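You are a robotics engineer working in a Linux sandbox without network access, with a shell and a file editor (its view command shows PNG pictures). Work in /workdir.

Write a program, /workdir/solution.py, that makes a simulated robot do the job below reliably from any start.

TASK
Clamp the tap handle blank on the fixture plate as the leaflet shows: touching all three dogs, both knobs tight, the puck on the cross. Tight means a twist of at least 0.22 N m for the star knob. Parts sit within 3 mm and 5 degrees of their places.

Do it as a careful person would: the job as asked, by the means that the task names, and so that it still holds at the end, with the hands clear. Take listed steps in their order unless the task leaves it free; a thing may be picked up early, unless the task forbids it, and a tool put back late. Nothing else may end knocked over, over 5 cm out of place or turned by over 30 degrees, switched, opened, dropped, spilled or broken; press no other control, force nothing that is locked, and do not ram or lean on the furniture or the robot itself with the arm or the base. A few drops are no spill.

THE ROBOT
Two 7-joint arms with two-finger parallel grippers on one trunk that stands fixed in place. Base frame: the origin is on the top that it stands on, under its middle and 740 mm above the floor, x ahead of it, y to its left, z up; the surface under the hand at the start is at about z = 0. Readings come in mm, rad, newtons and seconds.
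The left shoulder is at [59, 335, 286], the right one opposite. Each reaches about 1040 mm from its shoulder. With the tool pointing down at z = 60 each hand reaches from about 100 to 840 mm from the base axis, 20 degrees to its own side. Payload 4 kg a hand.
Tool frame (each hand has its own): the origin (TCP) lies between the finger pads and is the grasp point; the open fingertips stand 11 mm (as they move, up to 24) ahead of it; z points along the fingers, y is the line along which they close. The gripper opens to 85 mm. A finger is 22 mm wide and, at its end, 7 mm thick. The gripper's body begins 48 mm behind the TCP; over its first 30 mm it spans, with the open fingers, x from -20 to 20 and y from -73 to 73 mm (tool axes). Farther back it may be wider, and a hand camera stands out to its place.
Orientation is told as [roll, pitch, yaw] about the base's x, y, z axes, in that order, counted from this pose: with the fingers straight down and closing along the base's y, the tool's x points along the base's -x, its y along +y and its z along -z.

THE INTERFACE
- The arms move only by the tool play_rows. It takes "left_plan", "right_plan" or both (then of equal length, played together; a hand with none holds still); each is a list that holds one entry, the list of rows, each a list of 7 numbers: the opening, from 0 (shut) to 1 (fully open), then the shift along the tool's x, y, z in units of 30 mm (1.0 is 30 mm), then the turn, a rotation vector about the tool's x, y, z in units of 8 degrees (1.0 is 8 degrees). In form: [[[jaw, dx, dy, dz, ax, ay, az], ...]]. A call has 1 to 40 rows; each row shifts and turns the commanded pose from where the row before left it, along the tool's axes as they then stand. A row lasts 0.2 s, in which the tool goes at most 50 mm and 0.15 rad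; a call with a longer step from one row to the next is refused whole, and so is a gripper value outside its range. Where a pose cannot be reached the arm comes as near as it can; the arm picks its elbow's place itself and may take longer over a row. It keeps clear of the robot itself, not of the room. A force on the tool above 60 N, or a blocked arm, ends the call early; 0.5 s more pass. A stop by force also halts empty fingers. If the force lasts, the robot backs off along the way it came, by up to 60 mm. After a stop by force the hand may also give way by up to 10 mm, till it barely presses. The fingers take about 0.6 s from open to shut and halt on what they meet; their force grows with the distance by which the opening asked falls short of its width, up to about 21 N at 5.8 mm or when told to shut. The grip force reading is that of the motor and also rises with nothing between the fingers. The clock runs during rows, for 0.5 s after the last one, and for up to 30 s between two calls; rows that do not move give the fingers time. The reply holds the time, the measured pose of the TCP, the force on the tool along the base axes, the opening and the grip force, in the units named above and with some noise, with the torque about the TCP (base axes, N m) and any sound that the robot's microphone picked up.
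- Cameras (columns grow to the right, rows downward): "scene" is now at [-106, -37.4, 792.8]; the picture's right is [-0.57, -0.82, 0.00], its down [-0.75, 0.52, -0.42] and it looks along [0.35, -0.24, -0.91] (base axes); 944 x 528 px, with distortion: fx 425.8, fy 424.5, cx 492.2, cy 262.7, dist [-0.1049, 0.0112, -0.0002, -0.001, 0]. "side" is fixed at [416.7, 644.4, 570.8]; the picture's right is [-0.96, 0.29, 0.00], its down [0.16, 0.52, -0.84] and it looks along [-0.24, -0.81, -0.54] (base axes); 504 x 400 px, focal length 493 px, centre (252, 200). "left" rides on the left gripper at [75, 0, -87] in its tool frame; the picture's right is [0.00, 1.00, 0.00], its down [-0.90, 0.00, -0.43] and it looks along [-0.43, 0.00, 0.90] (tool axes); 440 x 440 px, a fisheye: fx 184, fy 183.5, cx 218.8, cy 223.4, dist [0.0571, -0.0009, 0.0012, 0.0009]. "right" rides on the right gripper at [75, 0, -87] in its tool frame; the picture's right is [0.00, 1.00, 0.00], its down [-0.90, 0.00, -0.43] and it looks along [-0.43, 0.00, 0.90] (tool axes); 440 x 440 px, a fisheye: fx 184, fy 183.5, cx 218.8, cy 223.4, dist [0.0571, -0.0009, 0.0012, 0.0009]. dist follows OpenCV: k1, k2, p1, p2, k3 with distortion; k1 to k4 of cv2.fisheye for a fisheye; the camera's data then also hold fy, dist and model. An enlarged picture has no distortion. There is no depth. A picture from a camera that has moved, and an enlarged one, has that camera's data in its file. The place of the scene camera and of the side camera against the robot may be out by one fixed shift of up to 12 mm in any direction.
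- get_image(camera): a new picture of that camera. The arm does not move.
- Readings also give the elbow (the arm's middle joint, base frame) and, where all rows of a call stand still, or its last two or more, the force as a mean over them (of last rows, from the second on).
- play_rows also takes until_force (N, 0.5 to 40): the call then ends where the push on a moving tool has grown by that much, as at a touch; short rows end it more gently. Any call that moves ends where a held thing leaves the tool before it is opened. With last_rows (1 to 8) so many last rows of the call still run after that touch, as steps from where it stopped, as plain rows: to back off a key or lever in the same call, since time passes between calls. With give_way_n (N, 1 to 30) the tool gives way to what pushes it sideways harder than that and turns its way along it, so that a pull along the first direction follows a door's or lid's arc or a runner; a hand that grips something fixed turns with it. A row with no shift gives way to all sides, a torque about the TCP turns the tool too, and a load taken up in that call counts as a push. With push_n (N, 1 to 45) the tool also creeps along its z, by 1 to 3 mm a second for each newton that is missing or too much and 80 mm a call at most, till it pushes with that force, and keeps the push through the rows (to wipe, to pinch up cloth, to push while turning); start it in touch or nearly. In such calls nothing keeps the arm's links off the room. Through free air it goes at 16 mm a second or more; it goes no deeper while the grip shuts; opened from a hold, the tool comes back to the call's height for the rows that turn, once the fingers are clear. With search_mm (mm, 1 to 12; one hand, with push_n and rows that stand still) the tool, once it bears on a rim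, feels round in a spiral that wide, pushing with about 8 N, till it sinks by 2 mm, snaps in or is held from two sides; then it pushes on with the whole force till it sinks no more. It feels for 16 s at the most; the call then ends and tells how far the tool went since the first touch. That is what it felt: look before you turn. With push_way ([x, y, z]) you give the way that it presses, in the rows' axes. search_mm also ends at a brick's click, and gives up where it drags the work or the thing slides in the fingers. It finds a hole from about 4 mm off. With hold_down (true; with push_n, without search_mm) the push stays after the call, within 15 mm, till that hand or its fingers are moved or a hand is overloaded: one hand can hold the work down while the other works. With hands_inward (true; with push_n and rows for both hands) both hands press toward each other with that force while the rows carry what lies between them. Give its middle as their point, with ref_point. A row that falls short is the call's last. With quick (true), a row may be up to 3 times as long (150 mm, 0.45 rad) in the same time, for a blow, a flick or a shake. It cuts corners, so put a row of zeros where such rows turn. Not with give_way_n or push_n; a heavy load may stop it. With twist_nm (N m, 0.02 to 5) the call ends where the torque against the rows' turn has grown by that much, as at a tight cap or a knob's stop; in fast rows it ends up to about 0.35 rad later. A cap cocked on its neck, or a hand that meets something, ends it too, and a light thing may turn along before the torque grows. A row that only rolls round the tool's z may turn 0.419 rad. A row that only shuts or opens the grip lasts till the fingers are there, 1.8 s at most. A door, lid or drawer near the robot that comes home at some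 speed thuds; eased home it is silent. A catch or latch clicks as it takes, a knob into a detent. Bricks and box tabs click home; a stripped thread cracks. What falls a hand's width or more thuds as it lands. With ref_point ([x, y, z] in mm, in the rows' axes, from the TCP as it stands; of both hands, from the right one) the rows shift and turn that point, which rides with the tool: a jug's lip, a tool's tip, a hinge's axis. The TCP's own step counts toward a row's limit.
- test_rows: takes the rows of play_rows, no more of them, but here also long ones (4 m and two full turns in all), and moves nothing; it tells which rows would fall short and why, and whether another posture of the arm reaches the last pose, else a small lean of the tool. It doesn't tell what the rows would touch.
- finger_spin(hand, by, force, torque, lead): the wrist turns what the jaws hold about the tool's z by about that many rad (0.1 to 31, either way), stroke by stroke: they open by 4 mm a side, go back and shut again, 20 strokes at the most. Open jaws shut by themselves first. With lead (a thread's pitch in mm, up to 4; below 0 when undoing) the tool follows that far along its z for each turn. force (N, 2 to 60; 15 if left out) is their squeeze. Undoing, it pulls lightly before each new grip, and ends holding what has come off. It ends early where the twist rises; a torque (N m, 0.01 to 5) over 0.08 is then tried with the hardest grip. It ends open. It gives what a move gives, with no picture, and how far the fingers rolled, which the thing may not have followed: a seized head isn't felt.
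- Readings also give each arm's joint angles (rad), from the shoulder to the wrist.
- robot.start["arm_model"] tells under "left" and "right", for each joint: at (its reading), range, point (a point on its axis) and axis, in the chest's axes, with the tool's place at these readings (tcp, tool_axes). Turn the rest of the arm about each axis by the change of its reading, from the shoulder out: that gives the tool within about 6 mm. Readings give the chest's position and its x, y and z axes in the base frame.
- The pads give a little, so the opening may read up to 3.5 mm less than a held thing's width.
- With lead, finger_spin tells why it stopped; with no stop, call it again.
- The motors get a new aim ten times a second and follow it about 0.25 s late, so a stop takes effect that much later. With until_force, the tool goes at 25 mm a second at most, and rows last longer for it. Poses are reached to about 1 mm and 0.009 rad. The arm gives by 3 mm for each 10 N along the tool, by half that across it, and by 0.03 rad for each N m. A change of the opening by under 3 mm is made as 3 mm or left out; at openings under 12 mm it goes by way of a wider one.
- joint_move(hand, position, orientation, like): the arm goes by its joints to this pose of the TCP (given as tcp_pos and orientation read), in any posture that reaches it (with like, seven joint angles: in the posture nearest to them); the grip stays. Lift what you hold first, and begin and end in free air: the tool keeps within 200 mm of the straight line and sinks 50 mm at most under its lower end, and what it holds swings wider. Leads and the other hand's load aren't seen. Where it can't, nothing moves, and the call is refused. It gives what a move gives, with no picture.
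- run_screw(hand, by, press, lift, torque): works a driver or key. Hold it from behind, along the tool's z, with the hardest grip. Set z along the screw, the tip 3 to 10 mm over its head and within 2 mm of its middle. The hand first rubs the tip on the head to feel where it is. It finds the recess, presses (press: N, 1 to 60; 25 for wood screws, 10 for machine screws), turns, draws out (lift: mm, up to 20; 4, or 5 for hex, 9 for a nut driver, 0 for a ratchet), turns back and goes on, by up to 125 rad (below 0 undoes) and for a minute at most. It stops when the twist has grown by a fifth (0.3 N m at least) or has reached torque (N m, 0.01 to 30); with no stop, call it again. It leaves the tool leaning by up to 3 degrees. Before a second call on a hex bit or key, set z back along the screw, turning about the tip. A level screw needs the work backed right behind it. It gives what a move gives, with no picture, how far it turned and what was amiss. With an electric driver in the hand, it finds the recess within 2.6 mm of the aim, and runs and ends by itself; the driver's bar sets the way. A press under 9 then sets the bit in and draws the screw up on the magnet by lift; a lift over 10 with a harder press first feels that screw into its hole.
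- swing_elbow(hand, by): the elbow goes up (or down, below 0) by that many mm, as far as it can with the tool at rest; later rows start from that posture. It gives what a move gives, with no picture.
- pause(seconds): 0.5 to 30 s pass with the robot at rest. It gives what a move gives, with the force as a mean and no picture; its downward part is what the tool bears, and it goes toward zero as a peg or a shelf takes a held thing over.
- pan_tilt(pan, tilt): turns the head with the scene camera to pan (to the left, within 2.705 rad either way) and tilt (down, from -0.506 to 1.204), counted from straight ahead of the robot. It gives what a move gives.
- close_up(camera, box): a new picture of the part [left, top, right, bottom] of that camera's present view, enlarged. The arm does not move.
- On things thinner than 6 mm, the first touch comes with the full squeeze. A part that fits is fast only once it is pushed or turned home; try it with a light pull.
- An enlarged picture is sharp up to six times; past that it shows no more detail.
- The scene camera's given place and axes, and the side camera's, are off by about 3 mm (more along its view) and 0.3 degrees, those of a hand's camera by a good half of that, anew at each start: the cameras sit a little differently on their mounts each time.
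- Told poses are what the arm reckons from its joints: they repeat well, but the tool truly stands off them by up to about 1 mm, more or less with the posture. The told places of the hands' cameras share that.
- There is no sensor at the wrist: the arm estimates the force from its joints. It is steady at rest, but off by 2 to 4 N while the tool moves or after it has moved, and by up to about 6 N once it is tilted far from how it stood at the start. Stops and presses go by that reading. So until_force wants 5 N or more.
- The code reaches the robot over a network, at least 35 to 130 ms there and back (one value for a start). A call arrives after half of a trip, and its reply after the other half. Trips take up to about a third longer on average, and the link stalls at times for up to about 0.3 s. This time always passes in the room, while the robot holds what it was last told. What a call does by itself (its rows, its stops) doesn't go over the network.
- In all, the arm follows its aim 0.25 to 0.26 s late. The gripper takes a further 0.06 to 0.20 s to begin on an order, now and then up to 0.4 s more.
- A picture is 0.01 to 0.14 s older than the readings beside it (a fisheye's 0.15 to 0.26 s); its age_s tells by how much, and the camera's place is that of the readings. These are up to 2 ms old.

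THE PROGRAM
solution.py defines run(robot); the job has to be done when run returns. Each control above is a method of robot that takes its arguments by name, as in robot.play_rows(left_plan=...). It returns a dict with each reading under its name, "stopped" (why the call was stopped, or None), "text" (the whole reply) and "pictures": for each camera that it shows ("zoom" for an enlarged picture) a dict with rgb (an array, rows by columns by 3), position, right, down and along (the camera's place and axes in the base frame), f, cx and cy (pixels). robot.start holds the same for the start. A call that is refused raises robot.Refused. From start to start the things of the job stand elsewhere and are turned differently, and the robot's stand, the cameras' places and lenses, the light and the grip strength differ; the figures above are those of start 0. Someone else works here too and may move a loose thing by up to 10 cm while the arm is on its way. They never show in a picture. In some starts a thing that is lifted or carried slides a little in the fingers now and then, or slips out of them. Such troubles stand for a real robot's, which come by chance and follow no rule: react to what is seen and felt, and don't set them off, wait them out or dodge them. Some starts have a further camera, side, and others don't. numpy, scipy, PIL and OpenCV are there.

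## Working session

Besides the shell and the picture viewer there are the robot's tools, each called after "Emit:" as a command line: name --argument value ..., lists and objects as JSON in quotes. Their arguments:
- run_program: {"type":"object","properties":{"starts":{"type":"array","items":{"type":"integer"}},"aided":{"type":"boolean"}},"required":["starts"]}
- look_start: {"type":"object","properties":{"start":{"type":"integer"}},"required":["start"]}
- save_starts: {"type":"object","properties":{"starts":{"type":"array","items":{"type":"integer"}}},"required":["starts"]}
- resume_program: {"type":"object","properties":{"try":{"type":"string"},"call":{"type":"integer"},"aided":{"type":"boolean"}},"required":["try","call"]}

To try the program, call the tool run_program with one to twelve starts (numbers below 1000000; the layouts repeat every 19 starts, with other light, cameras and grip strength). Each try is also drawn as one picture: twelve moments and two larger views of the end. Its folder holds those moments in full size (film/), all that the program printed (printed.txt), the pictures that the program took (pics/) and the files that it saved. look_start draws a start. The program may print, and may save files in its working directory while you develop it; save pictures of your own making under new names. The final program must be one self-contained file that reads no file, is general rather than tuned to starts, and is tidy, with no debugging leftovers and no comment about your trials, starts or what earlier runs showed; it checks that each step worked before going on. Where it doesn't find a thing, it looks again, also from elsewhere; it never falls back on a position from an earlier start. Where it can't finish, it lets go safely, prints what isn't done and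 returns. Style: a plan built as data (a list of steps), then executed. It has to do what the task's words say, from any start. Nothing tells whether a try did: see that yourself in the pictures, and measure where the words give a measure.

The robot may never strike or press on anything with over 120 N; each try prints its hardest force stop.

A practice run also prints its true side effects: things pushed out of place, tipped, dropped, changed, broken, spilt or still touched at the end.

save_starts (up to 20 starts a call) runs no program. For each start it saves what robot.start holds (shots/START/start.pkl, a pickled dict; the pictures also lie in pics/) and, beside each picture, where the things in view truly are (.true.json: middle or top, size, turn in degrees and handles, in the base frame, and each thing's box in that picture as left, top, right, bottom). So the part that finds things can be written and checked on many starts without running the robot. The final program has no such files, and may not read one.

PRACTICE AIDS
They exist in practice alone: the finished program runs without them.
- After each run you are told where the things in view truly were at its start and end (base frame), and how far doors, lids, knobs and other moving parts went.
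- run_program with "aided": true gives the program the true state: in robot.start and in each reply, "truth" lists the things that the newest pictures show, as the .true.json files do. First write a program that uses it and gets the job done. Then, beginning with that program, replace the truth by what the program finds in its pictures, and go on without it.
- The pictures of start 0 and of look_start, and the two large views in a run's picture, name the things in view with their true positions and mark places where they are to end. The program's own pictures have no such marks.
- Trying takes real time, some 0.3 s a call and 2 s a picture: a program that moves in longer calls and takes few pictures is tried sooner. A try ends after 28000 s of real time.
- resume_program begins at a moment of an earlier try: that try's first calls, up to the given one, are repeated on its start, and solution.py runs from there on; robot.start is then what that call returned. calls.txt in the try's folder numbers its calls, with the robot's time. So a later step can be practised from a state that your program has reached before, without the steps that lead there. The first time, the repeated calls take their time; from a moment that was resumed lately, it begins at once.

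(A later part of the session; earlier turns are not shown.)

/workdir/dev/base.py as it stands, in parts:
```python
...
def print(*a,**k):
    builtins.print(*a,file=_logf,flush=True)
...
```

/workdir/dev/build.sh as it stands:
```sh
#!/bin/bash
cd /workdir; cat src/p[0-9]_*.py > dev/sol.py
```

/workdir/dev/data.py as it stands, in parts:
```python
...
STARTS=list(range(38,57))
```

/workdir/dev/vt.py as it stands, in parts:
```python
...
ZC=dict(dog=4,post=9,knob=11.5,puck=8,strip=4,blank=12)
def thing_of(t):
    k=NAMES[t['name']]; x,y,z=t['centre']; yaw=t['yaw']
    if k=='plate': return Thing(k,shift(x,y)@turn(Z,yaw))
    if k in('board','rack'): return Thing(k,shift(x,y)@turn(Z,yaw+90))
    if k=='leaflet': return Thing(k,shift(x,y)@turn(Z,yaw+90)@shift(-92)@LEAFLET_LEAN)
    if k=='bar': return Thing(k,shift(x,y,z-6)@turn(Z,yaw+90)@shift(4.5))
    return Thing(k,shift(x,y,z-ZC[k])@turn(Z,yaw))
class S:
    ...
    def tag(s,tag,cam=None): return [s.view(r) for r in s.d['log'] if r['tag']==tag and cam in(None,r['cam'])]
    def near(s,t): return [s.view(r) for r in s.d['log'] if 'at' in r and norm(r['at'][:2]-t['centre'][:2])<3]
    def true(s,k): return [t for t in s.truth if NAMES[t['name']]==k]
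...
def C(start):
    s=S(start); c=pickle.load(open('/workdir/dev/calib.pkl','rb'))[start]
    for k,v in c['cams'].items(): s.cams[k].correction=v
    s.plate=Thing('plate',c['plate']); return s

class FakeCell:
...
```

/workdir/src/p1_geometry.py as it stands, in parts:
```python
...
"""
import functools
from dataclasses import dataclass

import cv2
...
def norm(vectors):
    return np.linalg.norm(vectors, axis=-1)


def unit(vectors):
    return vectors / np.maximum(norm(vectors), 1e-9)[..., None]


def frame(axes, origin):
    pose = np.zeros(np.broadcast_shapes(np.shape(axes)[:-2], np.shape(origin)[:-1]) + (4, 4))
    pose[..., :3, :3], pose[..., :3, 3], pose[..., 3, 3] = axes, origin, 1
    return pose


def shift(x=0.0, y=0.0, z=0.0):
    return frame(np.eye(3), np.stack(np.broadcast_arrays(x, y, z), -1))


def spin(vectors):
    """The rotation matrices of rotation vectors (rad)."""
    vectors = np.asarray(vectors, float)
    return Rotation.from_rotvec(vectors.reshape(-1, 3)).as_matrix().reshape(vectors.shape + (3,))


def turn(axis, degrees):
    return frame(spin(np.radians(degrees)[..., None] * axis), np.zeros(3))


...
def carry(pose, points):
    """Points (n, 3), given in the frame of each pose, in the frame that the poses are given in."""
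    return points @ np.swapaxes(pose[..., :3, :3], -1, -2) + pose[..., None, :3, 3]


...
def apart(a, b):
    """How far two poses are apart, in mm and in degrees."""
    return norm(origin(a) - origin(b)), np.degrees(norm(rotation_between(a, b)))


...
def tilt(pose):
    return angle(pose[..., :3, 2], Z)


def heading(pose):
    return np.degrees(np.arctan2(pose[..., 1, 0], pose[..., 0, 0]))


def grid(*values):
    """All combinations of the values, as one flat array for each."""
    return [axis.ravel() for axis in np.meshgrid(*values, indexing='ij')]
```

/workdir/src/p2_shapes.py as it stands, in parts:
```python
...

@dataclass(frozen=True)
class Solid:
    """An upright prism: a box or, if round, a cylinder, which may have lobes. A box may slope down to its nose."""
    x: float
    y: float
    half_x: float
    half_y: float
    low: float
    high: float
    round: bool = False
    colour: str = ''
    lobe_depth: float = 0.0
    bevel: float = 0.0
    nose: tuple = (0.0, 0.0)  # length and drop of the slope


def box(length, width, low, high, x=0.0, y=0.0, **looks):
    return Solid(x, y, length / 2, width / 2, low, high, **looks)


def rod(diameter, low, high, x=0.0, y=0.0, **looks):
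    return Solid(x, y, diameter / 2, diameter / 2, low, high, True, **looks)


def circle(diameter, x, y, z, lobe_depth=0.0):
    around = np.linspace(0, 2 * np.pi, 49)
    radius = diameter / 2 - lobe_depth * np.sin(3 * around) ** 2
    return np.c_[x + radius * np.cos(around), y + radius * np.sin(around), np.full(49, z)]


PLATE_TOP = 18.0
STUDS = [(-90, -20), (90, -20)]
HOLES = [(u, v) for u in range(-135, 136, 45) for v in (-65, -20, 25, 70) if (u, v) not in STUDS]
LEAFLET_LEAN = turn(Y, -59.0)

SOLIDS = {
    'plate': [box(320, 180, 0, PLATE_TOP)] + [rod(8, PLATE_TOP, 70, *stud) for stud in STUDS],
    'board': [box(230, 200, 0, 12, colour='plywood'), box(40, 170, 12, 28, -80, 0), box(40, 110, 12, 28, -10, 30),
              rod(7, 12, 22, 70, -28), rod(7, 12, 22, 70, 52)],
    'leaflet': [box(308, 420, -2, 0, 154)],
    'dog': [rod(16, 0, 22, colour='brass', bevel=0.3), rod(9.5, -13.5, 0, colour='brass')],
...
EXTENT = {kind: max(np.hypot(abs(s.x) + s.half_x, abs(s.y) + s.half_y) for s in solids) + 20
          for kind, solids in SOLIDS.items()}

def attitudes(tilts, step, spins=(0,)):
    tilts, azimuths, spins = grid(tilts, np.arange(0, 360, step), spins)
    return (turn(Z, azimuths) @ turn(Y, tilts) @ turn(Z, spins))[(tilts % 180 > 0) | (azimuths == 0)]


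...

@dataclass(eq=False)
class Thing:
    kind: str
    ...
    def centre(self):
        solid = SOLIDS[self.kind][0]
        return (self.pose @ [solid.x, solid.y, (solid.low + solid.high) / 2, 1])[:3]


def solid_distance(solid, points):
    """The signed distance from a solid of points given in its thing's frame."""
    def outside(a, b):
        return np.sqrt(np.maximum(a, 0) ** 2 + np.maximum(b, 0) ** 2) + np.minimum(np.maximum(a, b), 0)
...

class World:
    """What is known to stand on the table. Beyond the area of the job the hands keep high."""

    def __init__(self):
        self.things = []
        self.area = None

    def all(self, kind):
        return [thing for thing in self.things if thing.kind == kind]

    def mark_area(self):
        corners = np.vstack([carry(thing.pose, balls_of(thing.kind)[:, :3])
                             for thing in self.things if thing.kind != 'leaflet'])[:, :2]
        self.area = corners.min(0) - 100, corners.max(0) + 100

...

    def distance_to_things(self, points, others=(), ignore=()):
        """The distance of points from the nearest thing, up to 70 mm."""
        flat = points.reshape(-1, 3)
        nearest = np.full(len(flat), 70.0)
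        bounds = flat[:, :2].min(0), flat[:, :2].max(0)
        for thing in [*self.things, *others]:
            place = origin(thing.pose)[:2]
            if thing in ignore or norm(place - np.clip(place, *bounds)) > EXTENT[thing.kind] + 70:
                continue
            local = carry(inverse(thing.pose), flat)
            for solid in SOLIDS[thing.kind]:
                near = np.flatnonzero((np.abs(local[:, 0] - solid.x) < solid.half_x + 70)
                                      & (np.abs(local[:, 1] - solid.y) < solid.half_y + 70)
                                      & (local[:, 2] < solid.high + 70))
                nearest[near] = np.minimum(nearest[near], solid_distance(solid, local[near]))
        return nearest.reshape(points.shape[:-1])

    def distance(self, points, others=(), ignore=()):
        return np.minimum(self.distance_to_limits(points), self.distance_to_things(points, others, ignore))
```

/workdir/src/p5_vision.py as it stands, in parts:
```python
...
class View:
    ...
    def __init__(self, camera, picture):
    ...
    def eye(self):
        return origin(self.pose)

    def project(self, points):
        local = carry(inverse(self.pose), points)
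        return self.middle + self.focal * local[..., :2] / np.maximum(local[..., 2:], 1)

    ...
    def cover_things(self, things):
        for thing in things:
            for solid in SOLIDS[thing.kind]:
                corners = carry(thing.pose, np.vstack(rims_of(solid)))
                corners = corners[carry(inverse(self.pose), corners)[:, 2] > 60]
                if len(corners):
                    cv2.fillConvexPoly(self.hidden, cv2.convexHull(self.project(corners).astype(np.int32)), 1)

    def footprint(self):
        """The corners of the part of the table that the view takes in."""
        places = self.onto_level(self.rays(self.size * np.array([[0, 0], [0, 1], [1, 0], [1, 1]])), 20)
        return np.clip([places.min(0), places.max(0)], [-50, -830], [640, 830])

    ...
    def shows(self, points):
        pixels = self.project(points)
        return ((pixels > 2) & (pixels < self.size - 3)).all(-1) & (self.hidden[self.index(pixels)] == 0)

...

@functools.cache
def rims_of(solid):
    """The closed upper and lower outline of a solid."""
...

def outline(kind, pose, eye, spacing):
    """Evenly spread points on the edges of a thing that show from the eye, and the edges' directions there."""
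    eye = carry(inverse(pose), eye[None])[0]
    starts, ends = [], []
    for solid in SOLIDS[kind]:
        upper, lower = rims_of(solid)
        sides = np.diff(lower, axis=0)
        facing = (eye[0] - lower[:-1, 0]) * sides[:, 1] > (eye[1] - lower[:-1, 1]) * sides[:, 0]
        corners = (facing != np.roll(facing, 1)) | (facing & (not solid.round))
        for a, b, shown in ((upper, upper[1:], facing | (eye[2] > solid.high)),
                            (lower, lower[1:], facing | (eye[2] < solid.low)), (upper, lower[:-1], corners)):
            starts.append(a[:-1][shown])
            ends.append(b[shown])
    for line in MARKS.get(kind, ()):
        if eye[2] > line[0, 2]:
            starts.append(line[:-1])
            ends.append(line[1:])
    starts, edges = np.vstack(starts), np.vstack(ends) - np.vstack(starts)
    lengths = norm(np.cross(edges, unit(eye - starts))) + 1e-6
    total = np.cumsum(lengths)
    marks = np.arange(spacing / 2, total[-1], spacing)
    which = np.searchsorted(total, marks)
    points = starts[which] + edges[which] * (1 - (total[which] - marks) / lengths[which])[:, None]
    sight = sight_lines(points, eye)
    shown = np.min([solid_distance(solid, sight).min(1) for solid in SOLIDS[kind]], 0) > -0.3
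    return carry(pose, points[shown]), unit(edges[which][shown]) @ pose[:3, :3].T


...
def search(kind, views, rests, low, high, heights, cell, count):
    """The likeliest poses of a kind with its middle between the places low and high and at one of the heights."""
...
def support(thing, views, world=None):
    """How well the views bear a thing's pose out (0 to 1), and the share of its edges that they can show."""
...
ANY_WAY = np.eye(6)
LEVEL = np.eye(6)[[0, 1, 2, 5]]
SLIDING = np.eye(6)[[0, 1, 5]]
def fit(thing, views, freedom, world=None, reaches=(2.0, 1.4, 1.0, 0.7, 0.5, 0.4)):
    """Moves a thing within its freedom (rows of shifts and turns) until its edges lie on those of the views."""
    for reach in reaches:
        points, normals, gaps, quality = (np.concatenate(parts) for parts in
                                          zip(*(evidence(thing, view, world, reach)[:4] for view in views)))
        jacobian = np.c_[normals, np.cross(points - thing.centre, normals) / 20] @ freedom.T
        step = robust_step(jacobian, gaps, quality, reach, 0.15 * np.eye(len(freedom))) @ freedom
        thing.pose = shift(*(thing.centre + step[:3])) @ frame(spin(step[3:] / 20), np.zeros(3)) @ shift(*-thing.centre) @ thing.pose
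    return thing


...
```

```bash
cd /workdir; cut -c1-250 runs/013_start16/log.txt | head -n 30; grep -h "stopped in" runs/0{08,09,10,12,13}_start16/log.txt | grep -o "stopped in row [0-9]* ([a-z]* hand): [^[{']*" | sed 's/row [0-9]* ([a-z]* hand)//' | sort | uniq -c | sort -rn | cut -c1-260; cut -c1-240 runs/008_start16/log.txt | grep -n -i "stop s\|search\|SAY" | head -20
```

```text
regrip 280.1 [200.0, -289.7, 103.9] -1.042 F [-0.6, 0.7, 3.1] T -0.13 None w 37.6  [([195.0, -290.0, 56.0], -90.0, 0), ([200.0, -290.0, 80.0], 59.0, 0)] {}
turn 286.7 [200.0, -290.4, 103.2] 1.056 F [-0.8, 0.3, 2.9] T 0.01 None w 37.6  [([195.0, -290.0, 56.0], -90.0, 0), ([200.0, -290.0, 80.0], 180.0, 0)] {}
regrip 293.0 [200.0, -289.9, 102.5] -1.038 F [-1.4, 0.3, 3.1] T -0.05 None w 37.6  [([195.0, -290.0, 56.0], -90.0, 0), ([200.0, -290.0, 80.0], -180.0, 0)] {}
turn 298.4 [200.1, -290.5, 101.6] 1.061 F [-0.9, 0.0, 2.5] T 0.02 None w 37.6  [([195.0, -290.0, 56.0], -90.0, 0), ([200.0, -290.0, 79.0], -60.0, 0)] {}
regrip 304.0 [200.4, -290.5, 101.7] -1.035 F [2.5, -2.3, 2.4] T -0.07 None w 37.6  [([195.0, -290.0, 56.0], -90.0, 0), ([200.0, -290.0, 79.0], -59.0, 0)] {}
turn 307.9 [200.4, -289.9, 101.0] 1.056 F [-0.8, 1.5, 2.2] T 0.01 None w 37.6  [([195.0, -290.0, 56.0], -90.0, 0), ([200.0, -290.0, 78.0], 60.0, 0)] {}
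regrip 313.3 [200.1, -289.8, 100.6] -1.044 F [-1.2, 0.6, 2.1] T -0.07 None w 37.6  [([195.0, -290.0, 56.0], -90.0, 0), ([200.0, -290.0, 78.0], 60.0, 0)] {}
turn 317.3 [200.1, -290.5, 99.8] 1.058 F [-1.1, 0.5, 2.4] T -0.01 None w 37.6  [([195.0, -290.0, 56.0], -90.0, 0), ([200.0, -290.0, 77.0], -179.0, 0)] {}
regrip 323.3 [200.3, -290.0, 99.8] -1.042 F [0.0, 0.5, 1.7] T 0.02 None w 37.6  [([195.0, -290.0, 56.0], -90.0, 0), ([200.0, -290.0, 77.0], -179.0, 0)] {}
turn 327.2 [200.3, -290.0, 99.0] 1.059 F [-1.2, 1.1, 2.5] T -0.02 None w 37.6  [([195.0, -290.0, 56.0], -90.0, 0), ([200.0, -290.0, 76.0], -59.0, 0)] {}
regrip 332.6 [200.1, -289.7, 98.6] -1.044 F [-0.4, -0.3, 3.3] T -0.1 None w 37.6  [([195.0, -290.0, 56.0], -90.0, 0), ([200.0, -290.0, 76.0], -59.0, 0)] {}
turn 338.6 [200.2, -290.4, 97.8] 1.056 F [-0.6, 0.1, 2.4] T -0.05 None w 37.6  [([195.0, -290.0, 56.0], -90.0, 0), ([200.0, -290.0, 75.0], 61.0, 0)] {}
regrip 344.5 [200.5, -290.3, 97.9] -1.037 F [1.5, -2.1, 2.2] T 0.09 None w 37.6  [([195.0, -290.0, 56.0], -90.0, 0), ([200.0, -290.0, 75.0], 61.0, 0)] {}
turn 348.5 [200.7, -289.8, 97.0] 1.06 F [-2.4, 1.0, 2.7] T -0.06 None w 37.6  [([195.0, -290.0, 56.0], -90.0, 0), ([200.0, -290.0, 75.0], -179.0, 0)] {}
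regrip 354.3 [199.9, -289.4, 96.3] -1.036 F [-1.2, 0.7, 3.3] T -0.11 None w 37.6  [([195.0, -290.0, 56.0], -90.0, 0), ([200.0, -290.0, 75.0], -179.0, 0)] {}
turn 360.1 [200.0, -290.7, 95.2] 1.052 F [0.3, -2.4, 2.7] T 0.07 None w 37.6  [([195.0, -290.0, 56.0], -90.0, 0), ([200.0, -290.0, 74.0], -59.0, 0)] {}
regrip 366.0 [200.2, -290.0, 95.7] -1.039 F [-1.7, -0.1, 1.2] T 0.1 None w 37.6  [([195.0, -290.0, 56.0], -90.0, 0), ([200.0, -290.0, 74.0], -59.0, 0)] {}
turn 368.3 [200.5, -290.0, 95.4] -2.869 F [0.9, -0.6, 1.7] T -0.26 None w 37.6 stopped in row 6 (left hand): the torque grew by the amount asked; the commanded pose is n [([195.0, -290.0, 56.0], -90.0, 0), ([200.0, -290.0, 73.0], -164.0, 0)] {}
 369.4 [200.5, -290.0, 95.4] -2.857 F [0.4, -0.1, 1.6] T -0.14 None w 37.6  [([195.0, -290.0, 56.0], -90.0, 0), ([200.0, -290.0, 73.0], -164.0, 0)] {}
time_s: 369.4
left_tcp_pos: [200.5, -290.0, 95.4]
left_orientation: [0.003, 0.004, -2.857]
left_wrist_force: [0.4, -0.1, 1.6]
left_mean force: [0.59, -0.56, 1.98]
left_ft_torque: [-0.08, 0.41, -0.14]
left_width: 37.6
left_finger_force: 30.8
left_joint angles: [1.45, 0.963, 0.243, 1.016, -0.213, 1.18, -1.511]
left_elbow: [107.0, -12.8, 524.9]
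right_tcp_pos: [199.9, -700.4, 300.2]
      5 stopped in : the force on the tool changed by as much as was asked; the commanded pose now lies on the row
      4 stopped in : the torque grew by the amount asked; the commanded pose is n 
      3 stopped in : it sank and bears again, or is held from two sides; the commanded pose is now the measured one
      2 stopped in : the force on the tool changed by as much as was asked; the c 
      1 stopped in : it sank and bears again, or is held from two sides; the comm 
10:   SAY left [245.5, -64.8, 47.6] [-0.002, -0.003, 0.059] F [-2.6, 0.9, 8.2] T [-0.14, -0.06, 0.01] w 15.6 {'stopped': None, 'time_s': 41.8, 'the left tool went since the first touch': [0.5, -0.1, 0.0]}
20:   SAY left [288.0, -154.4, 46.9] [-0.021, -0.033, 0.012] F [-0.7, -1.0, 2.2] T [0.08, -0.08, 0.16] w 15.6 {'stopped': 'stopped in row 3 (left hand): it sank and bears again, or is held from two sides; the commanded pose is now the measured
30:   SAY left [288.6, -289.3, 47.2] [-0.017, -0.021, 0.015] F [-1.2, -0.7, 3.5] T [-0.07, -0.12, 0.06] w 15.9 {'stopped': 'stopped in row 3 (left hand): it sank and bears again, or is held from two sides; the commanded pose is now the measure
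38:   SAY right [265.1, -604.8, 46.2] [0.002, 0.262, 0.002] F [1.4, -0.5, 0.0] T [0.17, 0.1, 0.1] w 54.8 {'stopped': None, 'time_s': 93.4}
42:move right to [ 252.5 -194.9   38.4] err [0.  0.1 4. ] [-0.13  0.11 -0.02] F [2.0, -2.6, 1.4] w 54.8 q [1.25, 0.586, 0.557, 2.381, -0.244, 0.445, -2.084] t 102.7 stop stopped in row 5 (right hand): the force on the tool changed by as much a
43:   SAY right [252.5, -194.8, 42.4] [0.002, 0.264, 1.571] F [2.0, -2.6, 1.4] T [0.2, 0.22, -0.1] w 54.8 {'stopped': "stopped in row 5 (right hand): the force on the tool changed by as much as was asked; the commanded pose now lies on the row
45:   SAY right [254.6, -192.8, 43.4] [-0.002, 0.259, 1.569] F [1.9, -1.5, -1.5] T [0.21, 0.11, -0.06] w 54.8 {'stopped': None, 'time_s': 104.0}
52:   SAY right [264.3, -518.2, 52.3] [0.0, 0.261, -0.002] F [-0.1, -1.3, 1.4] T [0.58, -0.13, 0.11] w 54.8 {'stopped': None, 'time_s': 115.2}
56:move right to [ 252.5 -194.9   52.9] err [0.2 0.  3.6] [ 0.1 -0.  -0.1] F [0.8, -0.7, -2.0] w 54.8 q [0.892, 0.49, 0.075, 2.361, 0.293, 0.503, -2.667] t 122.4 stop stopped in row 5 (right hand): the force on the tool changed by as much as w
57:   SAY right [252.7, -194.9, 56.5] [0.0, 0.26, 1.569] F [0.8, -0.7, -2.0] T [0.15, 0.02, -0.02] w 54.8 {'stopped': "stopped in row 5 (right hand): the force on the tool changed by as much as was asked; the commanded pose now lies on the row
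59:   SAY right [254.8, -193.0, 56.7] [0.004, 0.262, 1.574] F [-0.8, -1.4, -2.7] T [0.16, -0.09, -0.03] w 54.8 {'stopped': None, 'time_s': 123.8}
70:   SAY left [155.8, -109.4, 47.2] [-0.008, 0.003, 0.068] F [-5.9, -2.4, 13.1] T [-0.16, 0.02, 0.02] w 22.0 {'stopped': None, 'time_s': 155.6, 'the left tool went since the first touch': [0.6, 0.8, 0.0]}
80:   SAY left [172.9, -231.1, 60.5] [-0.005, 0.0, 0.333] F [0.4, 2.5, 8.5] T [-0.17, -0.33, -0.04] w 22.0 {'stopped': None, 'time_s': 189.2, 'the left tool went since the first touch': [1.0, 0.1, 0.0]}
```

```bash
cd /workdir && python - <<'E'
s=open('src/p1_geometry.py').read()
s=s.replace("import functools\nfrom dataclasses import dataclass\n","import copy\nimport functools\nfrom collections import Counter\nfrom dataclasses import dataclass\n")
open('src/p1_geometry.py','w').write(s)

s=open('src/p2_shapes.py').read()
s=s.replace("LEAFLET_LEAN = turn(Y, -59.0)\n","""FIXTURES = ('plate', 'board', 'leaflet')
PARTS = {'blank': 1, 'strip': 1, 'bar': 2, 'puck': 1, 'dog': 3, 'knob': 2, 'post': 2}  # how many there are of each
SYMMETRY = {'blank': 180, 'strip': 180, 'bar': 360, 'puck': 15, 'dog': 15, 'knob': 60, 'post': 15}
""")
old=s[s.index("def attitudes("):s.index("@dataclass(eq=False)\nclass Thing")]
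s=s.replace(old,'''def is_round(kind):
    return SOLIDS[kind][0].round


def attitudes(tilts, step=360, spins=(0,)):
    """Ways to stand or lie: spun about the own axis, then tilted toward azimuths a step apart."""
    tilts, azimuths, spins = grid(tilts, np.arange(0, 360, step), spins)
    return (turn(Z, azimuths) @ turn(Y, tilts) @ turn(Z, spins))[(tilts % 180 > 0) | (azimuths == 0)]


''')
s=s.replace('''        return (self.pose @ [solid.x, solid.y, (solid.low + solid.high) / 2, 1])[:3]
''','''        return (self.pose @ [solid.x, solid.y, (solid.low + solid.high) / 2, 1])[:3]

    def turn_by(self, vector):
        """Turns the thing about its centre by a rotation vector (rad)."""
        self.pose = frame(spin(vector), self.centre) @ shift(*-self.centre) @ self.pose
''')
s=s.replace('''class World:''','''def lowest(poses, balls):
    """The height of the lowest point of balls that ride with the poses."""
    heights = (poses[..., 2, :3] @ ball[:3] - ball[3] for ball in balls)
    return functools.reduce(np.minimum, heights) + poses[..., 2, 3]


class World:''')
s=s.replace('''    def __init__(self):
        self.things = []
        self.area = None
''','''    def __init__(self, things=()):
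        self.things = list(things)
        self.area = None
''')
old=s[s.index("    def mark_area"):s.index("    def distance_to_things")]
s=s.replace(old,'''    def add(self, thing):
        self.things.append(thing)
        if thing.kind != 'leaflet':
            places = carry(thing.pose, np.vstack(rims_of(SOLIDS[thing.kind][0])))[:, :2]
            corners = np.vstack([places - 100, places + 100, *(() if self.area is None else self.area)])
            self.area = corners.min(0), corners.max(0)

    def distance_to_limits(self, points, floor):
        """The distance of points from a floor over the table and from the limits that the hands keep within."""
        x, y, z = np.moveaxis(points, -1, 0)
        if self.area is None:
            above = z - 270
        else:
            inside = np.minimum(points[..., :2] - self.area[0], self.area[1] - points[..., :2]).min(-1)
            above = np.minimum(z - floor, np.maximum(inside, z - 170))
        return np.minimum(above, np.minimum(640 - x, 830 - np.abs(y)))

''')
s=s.replace('''    def distance(self, points, others=(), ignore=()):
        return np.minimum(self.distance_to_limits(points), self''','''    def distance(self, points, others=(), ignore=(), floor=0.0):
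        return np.minimum(self.distance_to_limits(points, floor), self''')
v=open('src/p5_vision.py').read()
rims=v[v.index("@functools.cache\ndef rims_of"):v.index("def outline")]
v=v.replace(rims,'')
s=s.replace("@functools.cache\ndef balls_of",rims+"@functools.cache\ndef balls_of")
open('src/p2_shapes.py','w').write(s)

v=v.replace('''    def footprint(self):''','''    def without(self, things):
        """The same view with the edges of these things taken out."""
        view = copy.copy(self)
        view.strength = self.strength.copy()
        for thing in things:
            points = outline(thing.kind, thing.pose, self.eye, 1.5)[0]
            radius = int(1.5 + self.focal / norm(thing.centre - self.eye))
            for pixel in self.project(points[self.shows(points)]).astype(int).tolist():
                cv2.circle(view.strength, pixel, radius, 0, -1)
        return view

    def footprint(self):''')
v=v.replace('''        thing.pose = shift(*(thing.centre + step[:3])) @ frame(spin(step[3:] / 20), np.zeros(3)) @ shift(*-thing.centre) @ thing.pose
''','''        thing.pose = shift(*step[:3]) @ thing.pose
        thing.turn_by(step[3:] / 20)
''')
v+='''@dataclass(frozen=True)
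class Sweep:
    """How an overview is searched for a kind."""
    rests: np.ndarray
    height: float  # of the thing's centre
    cell: float
    window: float  # the width searched with one perspective, as a share of the eye's height


SWEEPS = {
    'plate': Sweep(turn(Z, np.arange(0, 360, 3.0)), 9, 3, 1.0),
    'board': Sweep(turn(Z, np.arange(0, 360, 3.0)), 6, 3, 1.0),
    'leaflet': Sweep(turn(Z, np.arange(-20, 21, 2.0)) @ turn(Y, -59.0), 131, 4, 0.16),
    'blank': Sweep(turn(Z, np.arange(0, 180, 2.0)), 32, 3, 0.6),
    'strip': Sweep(turn(Z, np.arange(0, 180, 2.0)), 24, 3, 1.0),
    'bar': Sweep(turn(Z, np.arange(0, 360, 5.0)), 26, 2.5, 0.6),
    'puck': Sweep(attitudes((0, 40, 110), 45), 20, 2, 0.35),
    'dog': Sweep(np.vstack([attitudes((0, 45), 45), attitudes((95,), 20)]), 24, 2, 0.2),
    'knob': Sweep(np.vstack([attitudes((0,), spins=range(0, 60, 15)), attitudes((45,), 45, (0, 30))]), 24, 2, 0.25),
    'post': Sweep(np.vstack([attitudes((0, 45), 45), attitudes((95,), 15)]), 26, 2, 0.18),
}
CLOSE_RESTS = {
    'puck': attitudes((0, 35, 60, 90, 120, 150, 180), 20),
    'dog': attitudes((0, 25, 48, 70, 90, 105, 180), 15),
    'knob': np.vstack([attitudes((0, 180), spins=range(0, 60, 10)), attitudes((30, 52), 20, (0, 20, 40)),
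                       attitudes((90, 135), 20, (30,))]),
    'post': attitudes((0, 25, 48, 70, 90, 102, 180), 15),
}
WIDE_REACHES = (5, 3, 2, 1.4, 1.0, 0.7, 0.5, 0.4)
CONFIRMED = 0.42  # the support from which a thing counts as found


def sightings(kind, views):
    """Rough guesses of where things of a kind are in overviews, the likeliest first."""
    sweep, found = SWEEPS[kind], []
    for view in views:
        low, high = view.footprint()
        counts = np.ceil((high - low) / (sweep.window * view.eye[2])).astype(int)
        for index in np.ndindex(*counts):
            first, last = (low + (high - low) * (np.array(index) + side) / counts for side in (0, 1))
            found += search(kind, [view], sweep.rests, first, last, [sweep.height], sweep.cell, PARTS.get(kind, 1))
    guesses = []
    for score, pose in sorted(found, key=lambda item: -item[0]):
        guess = Thing(kind, pose)
        if score > 0.13 and len(guesses) < 8 \\
                and all(norm(guess.centre - other.centre) > EXTENT[kind] / 2 for other in guesses):
            guesses.append(guess)
    return guesses


def levelled(thing):
    """A copy of a thing that is turned upright."""
    level = copy.copy(thing)
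    level.turn_by(np.radians(tilt(thing.pose)) * unit(np.cross(thing.pose[:3, 2], Z)))
    return level


def identify(guess, views, world):
    """The pose that close views from several sides bear out best for a thing near the guess, with its support."""
    kind, place = guess.kind, guess.centre
    if is_round(kind):
        rests, reach, cell, reaches = CLOSE_RESTS[kind], 20, 1.2, WIDE_REACHES[2:]
    else:
        yaws, pitches, rolls = grid(heading(guess.pose) + np.add.outer(range(0, SYMMETRY[kind], 180), range(-6, 7, 2)).ravel(),
                                    (0, -6, 6, -13, 13), (0, -20, 20))
        rests, reach, cell, reaches = turn(Z, yaws) @ turn(Y, pitches) @ turn(X, rolls), 25, 2.0, WIDE_REACHES[1:]
    heights = np.arange(max(4, place[2] - 22), place[2] + 23, 2.0)
    rated = []
    for _, pose in search(kind, views, rests, place[:2] - reach, place[:2] + reach, heights, cell, 1)[:7]:
        thing = fit(Thing(kind, pose), views, ANY_WAY, world, reaches)
        rated.append((support(thing, views, world)[0], thing))
        if tilt(thing.pose) < (8 if is_round(kind) else 15):
            level = fit(levelled(thing), views, LEVEL, world, reaches)
            rated.append((support(level, views, world)[0] * 1.12, level))
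    return max(rated, key=lambda item: item[0])


'''
open('src/p5_vision.py','w').write(v)
E
dev/build.sh; cd dev; sed -i 's/LEAFLET_LEAN/turn(Y,-59.)/' vt.py; cat > t12.py <<'E'
from vt import *
import sys
rng=np.random.default_rng(1)
for st in STARTS[int(sys.argv[1])::2]:
    s=C(st); wide=s.tag('wide'); tiles=s.tag('tile'); t0=time.time()
    body=FakeCell(s.d['start']).body(None)
    for v in wide+tiles: v.cover_things(body)
    W=World([s.plate]); o=[]
    for k in('board','leaflet'):
        c=[]
        for g in sightings(k,wide)[:3]:
            fit(g,wide,SLIDING,None,(10,7,5,3,2)); vs=wide if k=='leaflet' else tiles
            fit(g,vs,SLIDING,None,WIDE_REACHES); c.append((support(g,vs)[0],g))
        sp,g=max(c,key=lambda x:x[0]); W.add(g); o.append(f"{k} {sp:.2f}")
    for v in wide+tiles: v.cover_things(W.all('leaflet'))
    t1=time.time()
    for k,n in PARTS.items():
        ov=[v.without(W.things) for v in (tiles if is_round(k) else wide)]
        G=sightings(k,ov); T=s.true(k); o.append('| '+k)
        for t in T:
            c=thing_of(t).centre if not t['tilt'] else np.array(t['centre'])
            m=[(i,g) for i,g in enumerate(G) if norm(g.centre[:2]-c[:2])<25]
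            if not m: o.append('MISS'); g=thing_of(t); i=0
            else: i,g=m[0]
            vs=[v.without(W.things) for v in s.near(t)]
            sp,th=identify(g,vs,W)
            e=(carry(th.pose,np.array([[0,0,ZC[k]]]))[0] if k!='bar' else th.centre)-t['centre']
            o.append(f"{sp:.2f}"+(f"#{i}" if i>=n else '')+(f"(e{e})" if norm(e)>2.7 else '')+(f"(T{t['tilt']}:{tilt(th.pose):.0f})" if abs(tilt(th.pose)-t['tilt'])>3.5 else ''))
            if k in('knob','puck'): o.append(f"[p{identify(Thing('post',shift(*g.centre)@shift(z=-16)),vs,W)[0]:.2f}]")
            if sp>CONFIRMED: W.add(th)
    print(st,*o,round(t1-t0,1),round(time.time()-t1,1),flush=True)
E
export OMP_NUM_THREADS=1 OPENBLAS_NUM_THREADS=1; python t12.py 0 > /tmp/o0 & python t12.py 1 > /tmp/o1; wait; sort /tmp/o0 /tmp/o1
```

```text
38 board 0.70 leaflet 0.71 | blank 0.72 | strip 0.81#3 | bar 0.76 0.81 | puck 0.74 [p0.39] | dog 0.48 0.61 0.64 | knob 0.69 [p0.20] 0.70 [p0.15] | post 0.81 0.63 5.3 23.3
39 board 0.58 leaflet 0.56 | blank 0.72 | strip MISS 0.87 | bar 0.76 0.76 | puck 0.62 [p0.34] | dog 0.58 0.66 0.67 | knob 0.62 [p0.15] 0.68 [p0.17] | post 0.59 0.65 5.4 23.4
40 board 0.64 leaflet 0.58 | blank 0.79 | strip MISS 0.91 | bar 0.82 0.84 | puck 0.77 [p0.40] | dog 0.69 0.70 0.63 | knob 0.63 [p0.16] 0.62 [p0.14] | post 0.67 0.82 4.9 22.3
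41 board 0.62 leaflet 0.38 | blank 0.72 | strip MISS 0.81 | bar 0.80 0.74 | puck MISS 0.66 [p0.33] | dog 0.57 MISS 0.56 0.62 | knob MISS 0.55 [p0.17] 0.55 [p0.14] | post 0.67 MISS 0.68 5.1 22.4
42 board 0.63 leaflet 0.70 | blank 0.74 | strip 0.83#2 | bar 0.82 0.86 | puck 0.66 [p0.35] | dog 0.62 0.71 0.69 | knob 0.60 [p0.20] 0.71 [p0.16] | post 0.70 0.64 5.3 22.8
43 board 0.68 leaflet 0.77 | blank 0.77 | strip MISS 0.82 | bar 0.79 0.86 | puck 0.73 [p0.37] | dog 0.60 0.58 0.59 | knob 0.69 [p0.15] 0.71 [p0.14] | post 0.51 0.75 5.0 22.8
44 board 0.61 leaflet 0.70 | blank 0.76 | strip MISS 0.82 | bar 0.80 0.77 | puck 0.62 [p0.38] | dog 0.55 0.52 0.61 | knob 0.59 [p0.14] 0.57 [p0.13] | post 0.68 0.72 5.2 23.2
45 board 0.65 leaflet 0.57 | blank MISS 0.68 | strip MISS 0.82 | bar MISS 0.84 0.75 | puck 0.65 [p0.40] | dog 0.59 0.57 0.60 | knob 0.64 [p0.16] 0.59 [p0.14] | post 0.54 0.70 5.0 23.9
46 board 0.60 leaflet 0.68 | blank 0.76 | strip MISS 0.82 | bar 0.84 0.77 | puck 0.64 [p0.18] | dog 0.65 0.69 0.67 | knob 0.76 [p0.17] 0.67 [p0.18] | post 0.63 0.65 4.9 23.6
47 board 0.58 leaflet 0.68 | blank 0.65 | strip 0.87 | bar 0.77 0.75 | puck 0.66 [p0.24] | dog 0.70 0.62 0.71 | knob 0.71 [p0.16] 0.55 [p0.14] | post 0.77 0.70 5.3 23.3
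48 board 0.60 leaflet 0.69 | blank 0.73 | strip MISS 0.86 | bar 0.75 0.76 | puck 0.69 [p0.34] | dog 0.53 0.69 0.68 | knob 0.65 [p0.15] 0.66 [p0.16] | post 0.60 0.76 5.0 23.2
49 board 0.64 leaflet 0.69 | blank 0.75 | strip MISS 0.85 | bar 0.75 0.87 | puck 0.75 [p0.38] | dog 0.69 0.62 0.69 | knob 0.66 [p0.14] 0.61 [p0.17] | post 0.55 0.71 5.4 22.7
50 board 0.72 leaflet 0.68 | blank 0.78 | strip 0.82 | bar 0.82 0.67 | puck 0.66 [p0.32] | dog 0.67 0.73 0.74 | knob 0.64 [p0.18] 0.71 [p0.17] | post 0.68 0.72 5.0 23.0
51 board 0.69 leaflet 0.68 | blank 0.70 | strip 0.76 | bar 0.79 0.79 | puck 0.72 [p0.37] | dog 0.61 0.61 0.69 | knob 0.59 [p0.15] 0.67 [p0.14] | post 0.62 0.55 4.8 23.4
52 board 0.58 leaflet 0.69 | blank 0.56 | strip 0.77 | bar 0.74 0.75 | puck 0.24 [p0.22] | dog 0.71 0.58 0.45(e[ 1.2  -0.74  2.47]) | knob 0.68 [p0.14] 0.72 [p0.19] | post 0.58 0.66 5.3 24.2
53 board 0.67 leaflet 0.68 | blank MISS 0.62 | strip MISS 0.85 | bar MISS 0.69 0.68 | puck 0.74 [p0.40] | dog 0.68 0.73 0.52 | knob 0.64 [p0.15] 0.64 [p0.14] | post 0.52 0.52 5.1 23.3
54 board 0.68 leaflet 0.33 | blank MISS 0.65 | strip MISS 0.77 | bar MISS 0.74 0.59 | puck 0.59 [p0.27] | dog 0.73 0.64 0.62 | knob 0.66 [p0.14] 0.59 [p0.16] | post 0.73 0.80 5.1 23.0
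55 board 0.61 leaflet 0.68 | blank 0.75 | strip MISS 0.86 | bar 0.82 0.86 | puck 0.80 [p0.40] | dog 0.57 0.73 0.59 | knob 0.69 [p0.16] 0.73 [p0.14] | post 0.76 0.65 5.3 23.7
56 board 0.60 leaflet 0.70 | blank 0.74 | strip 0.90#2 | bar 0.79(e[ 0.97 -1.02 -2.39]) 0.57 | puck 0.70 [p0.22] | dog 0.62 0.59 0.54 | knob 0.59 [p0.16] 0.65 [p0.14] | post 0.60 0.75 5.0 22.8
```

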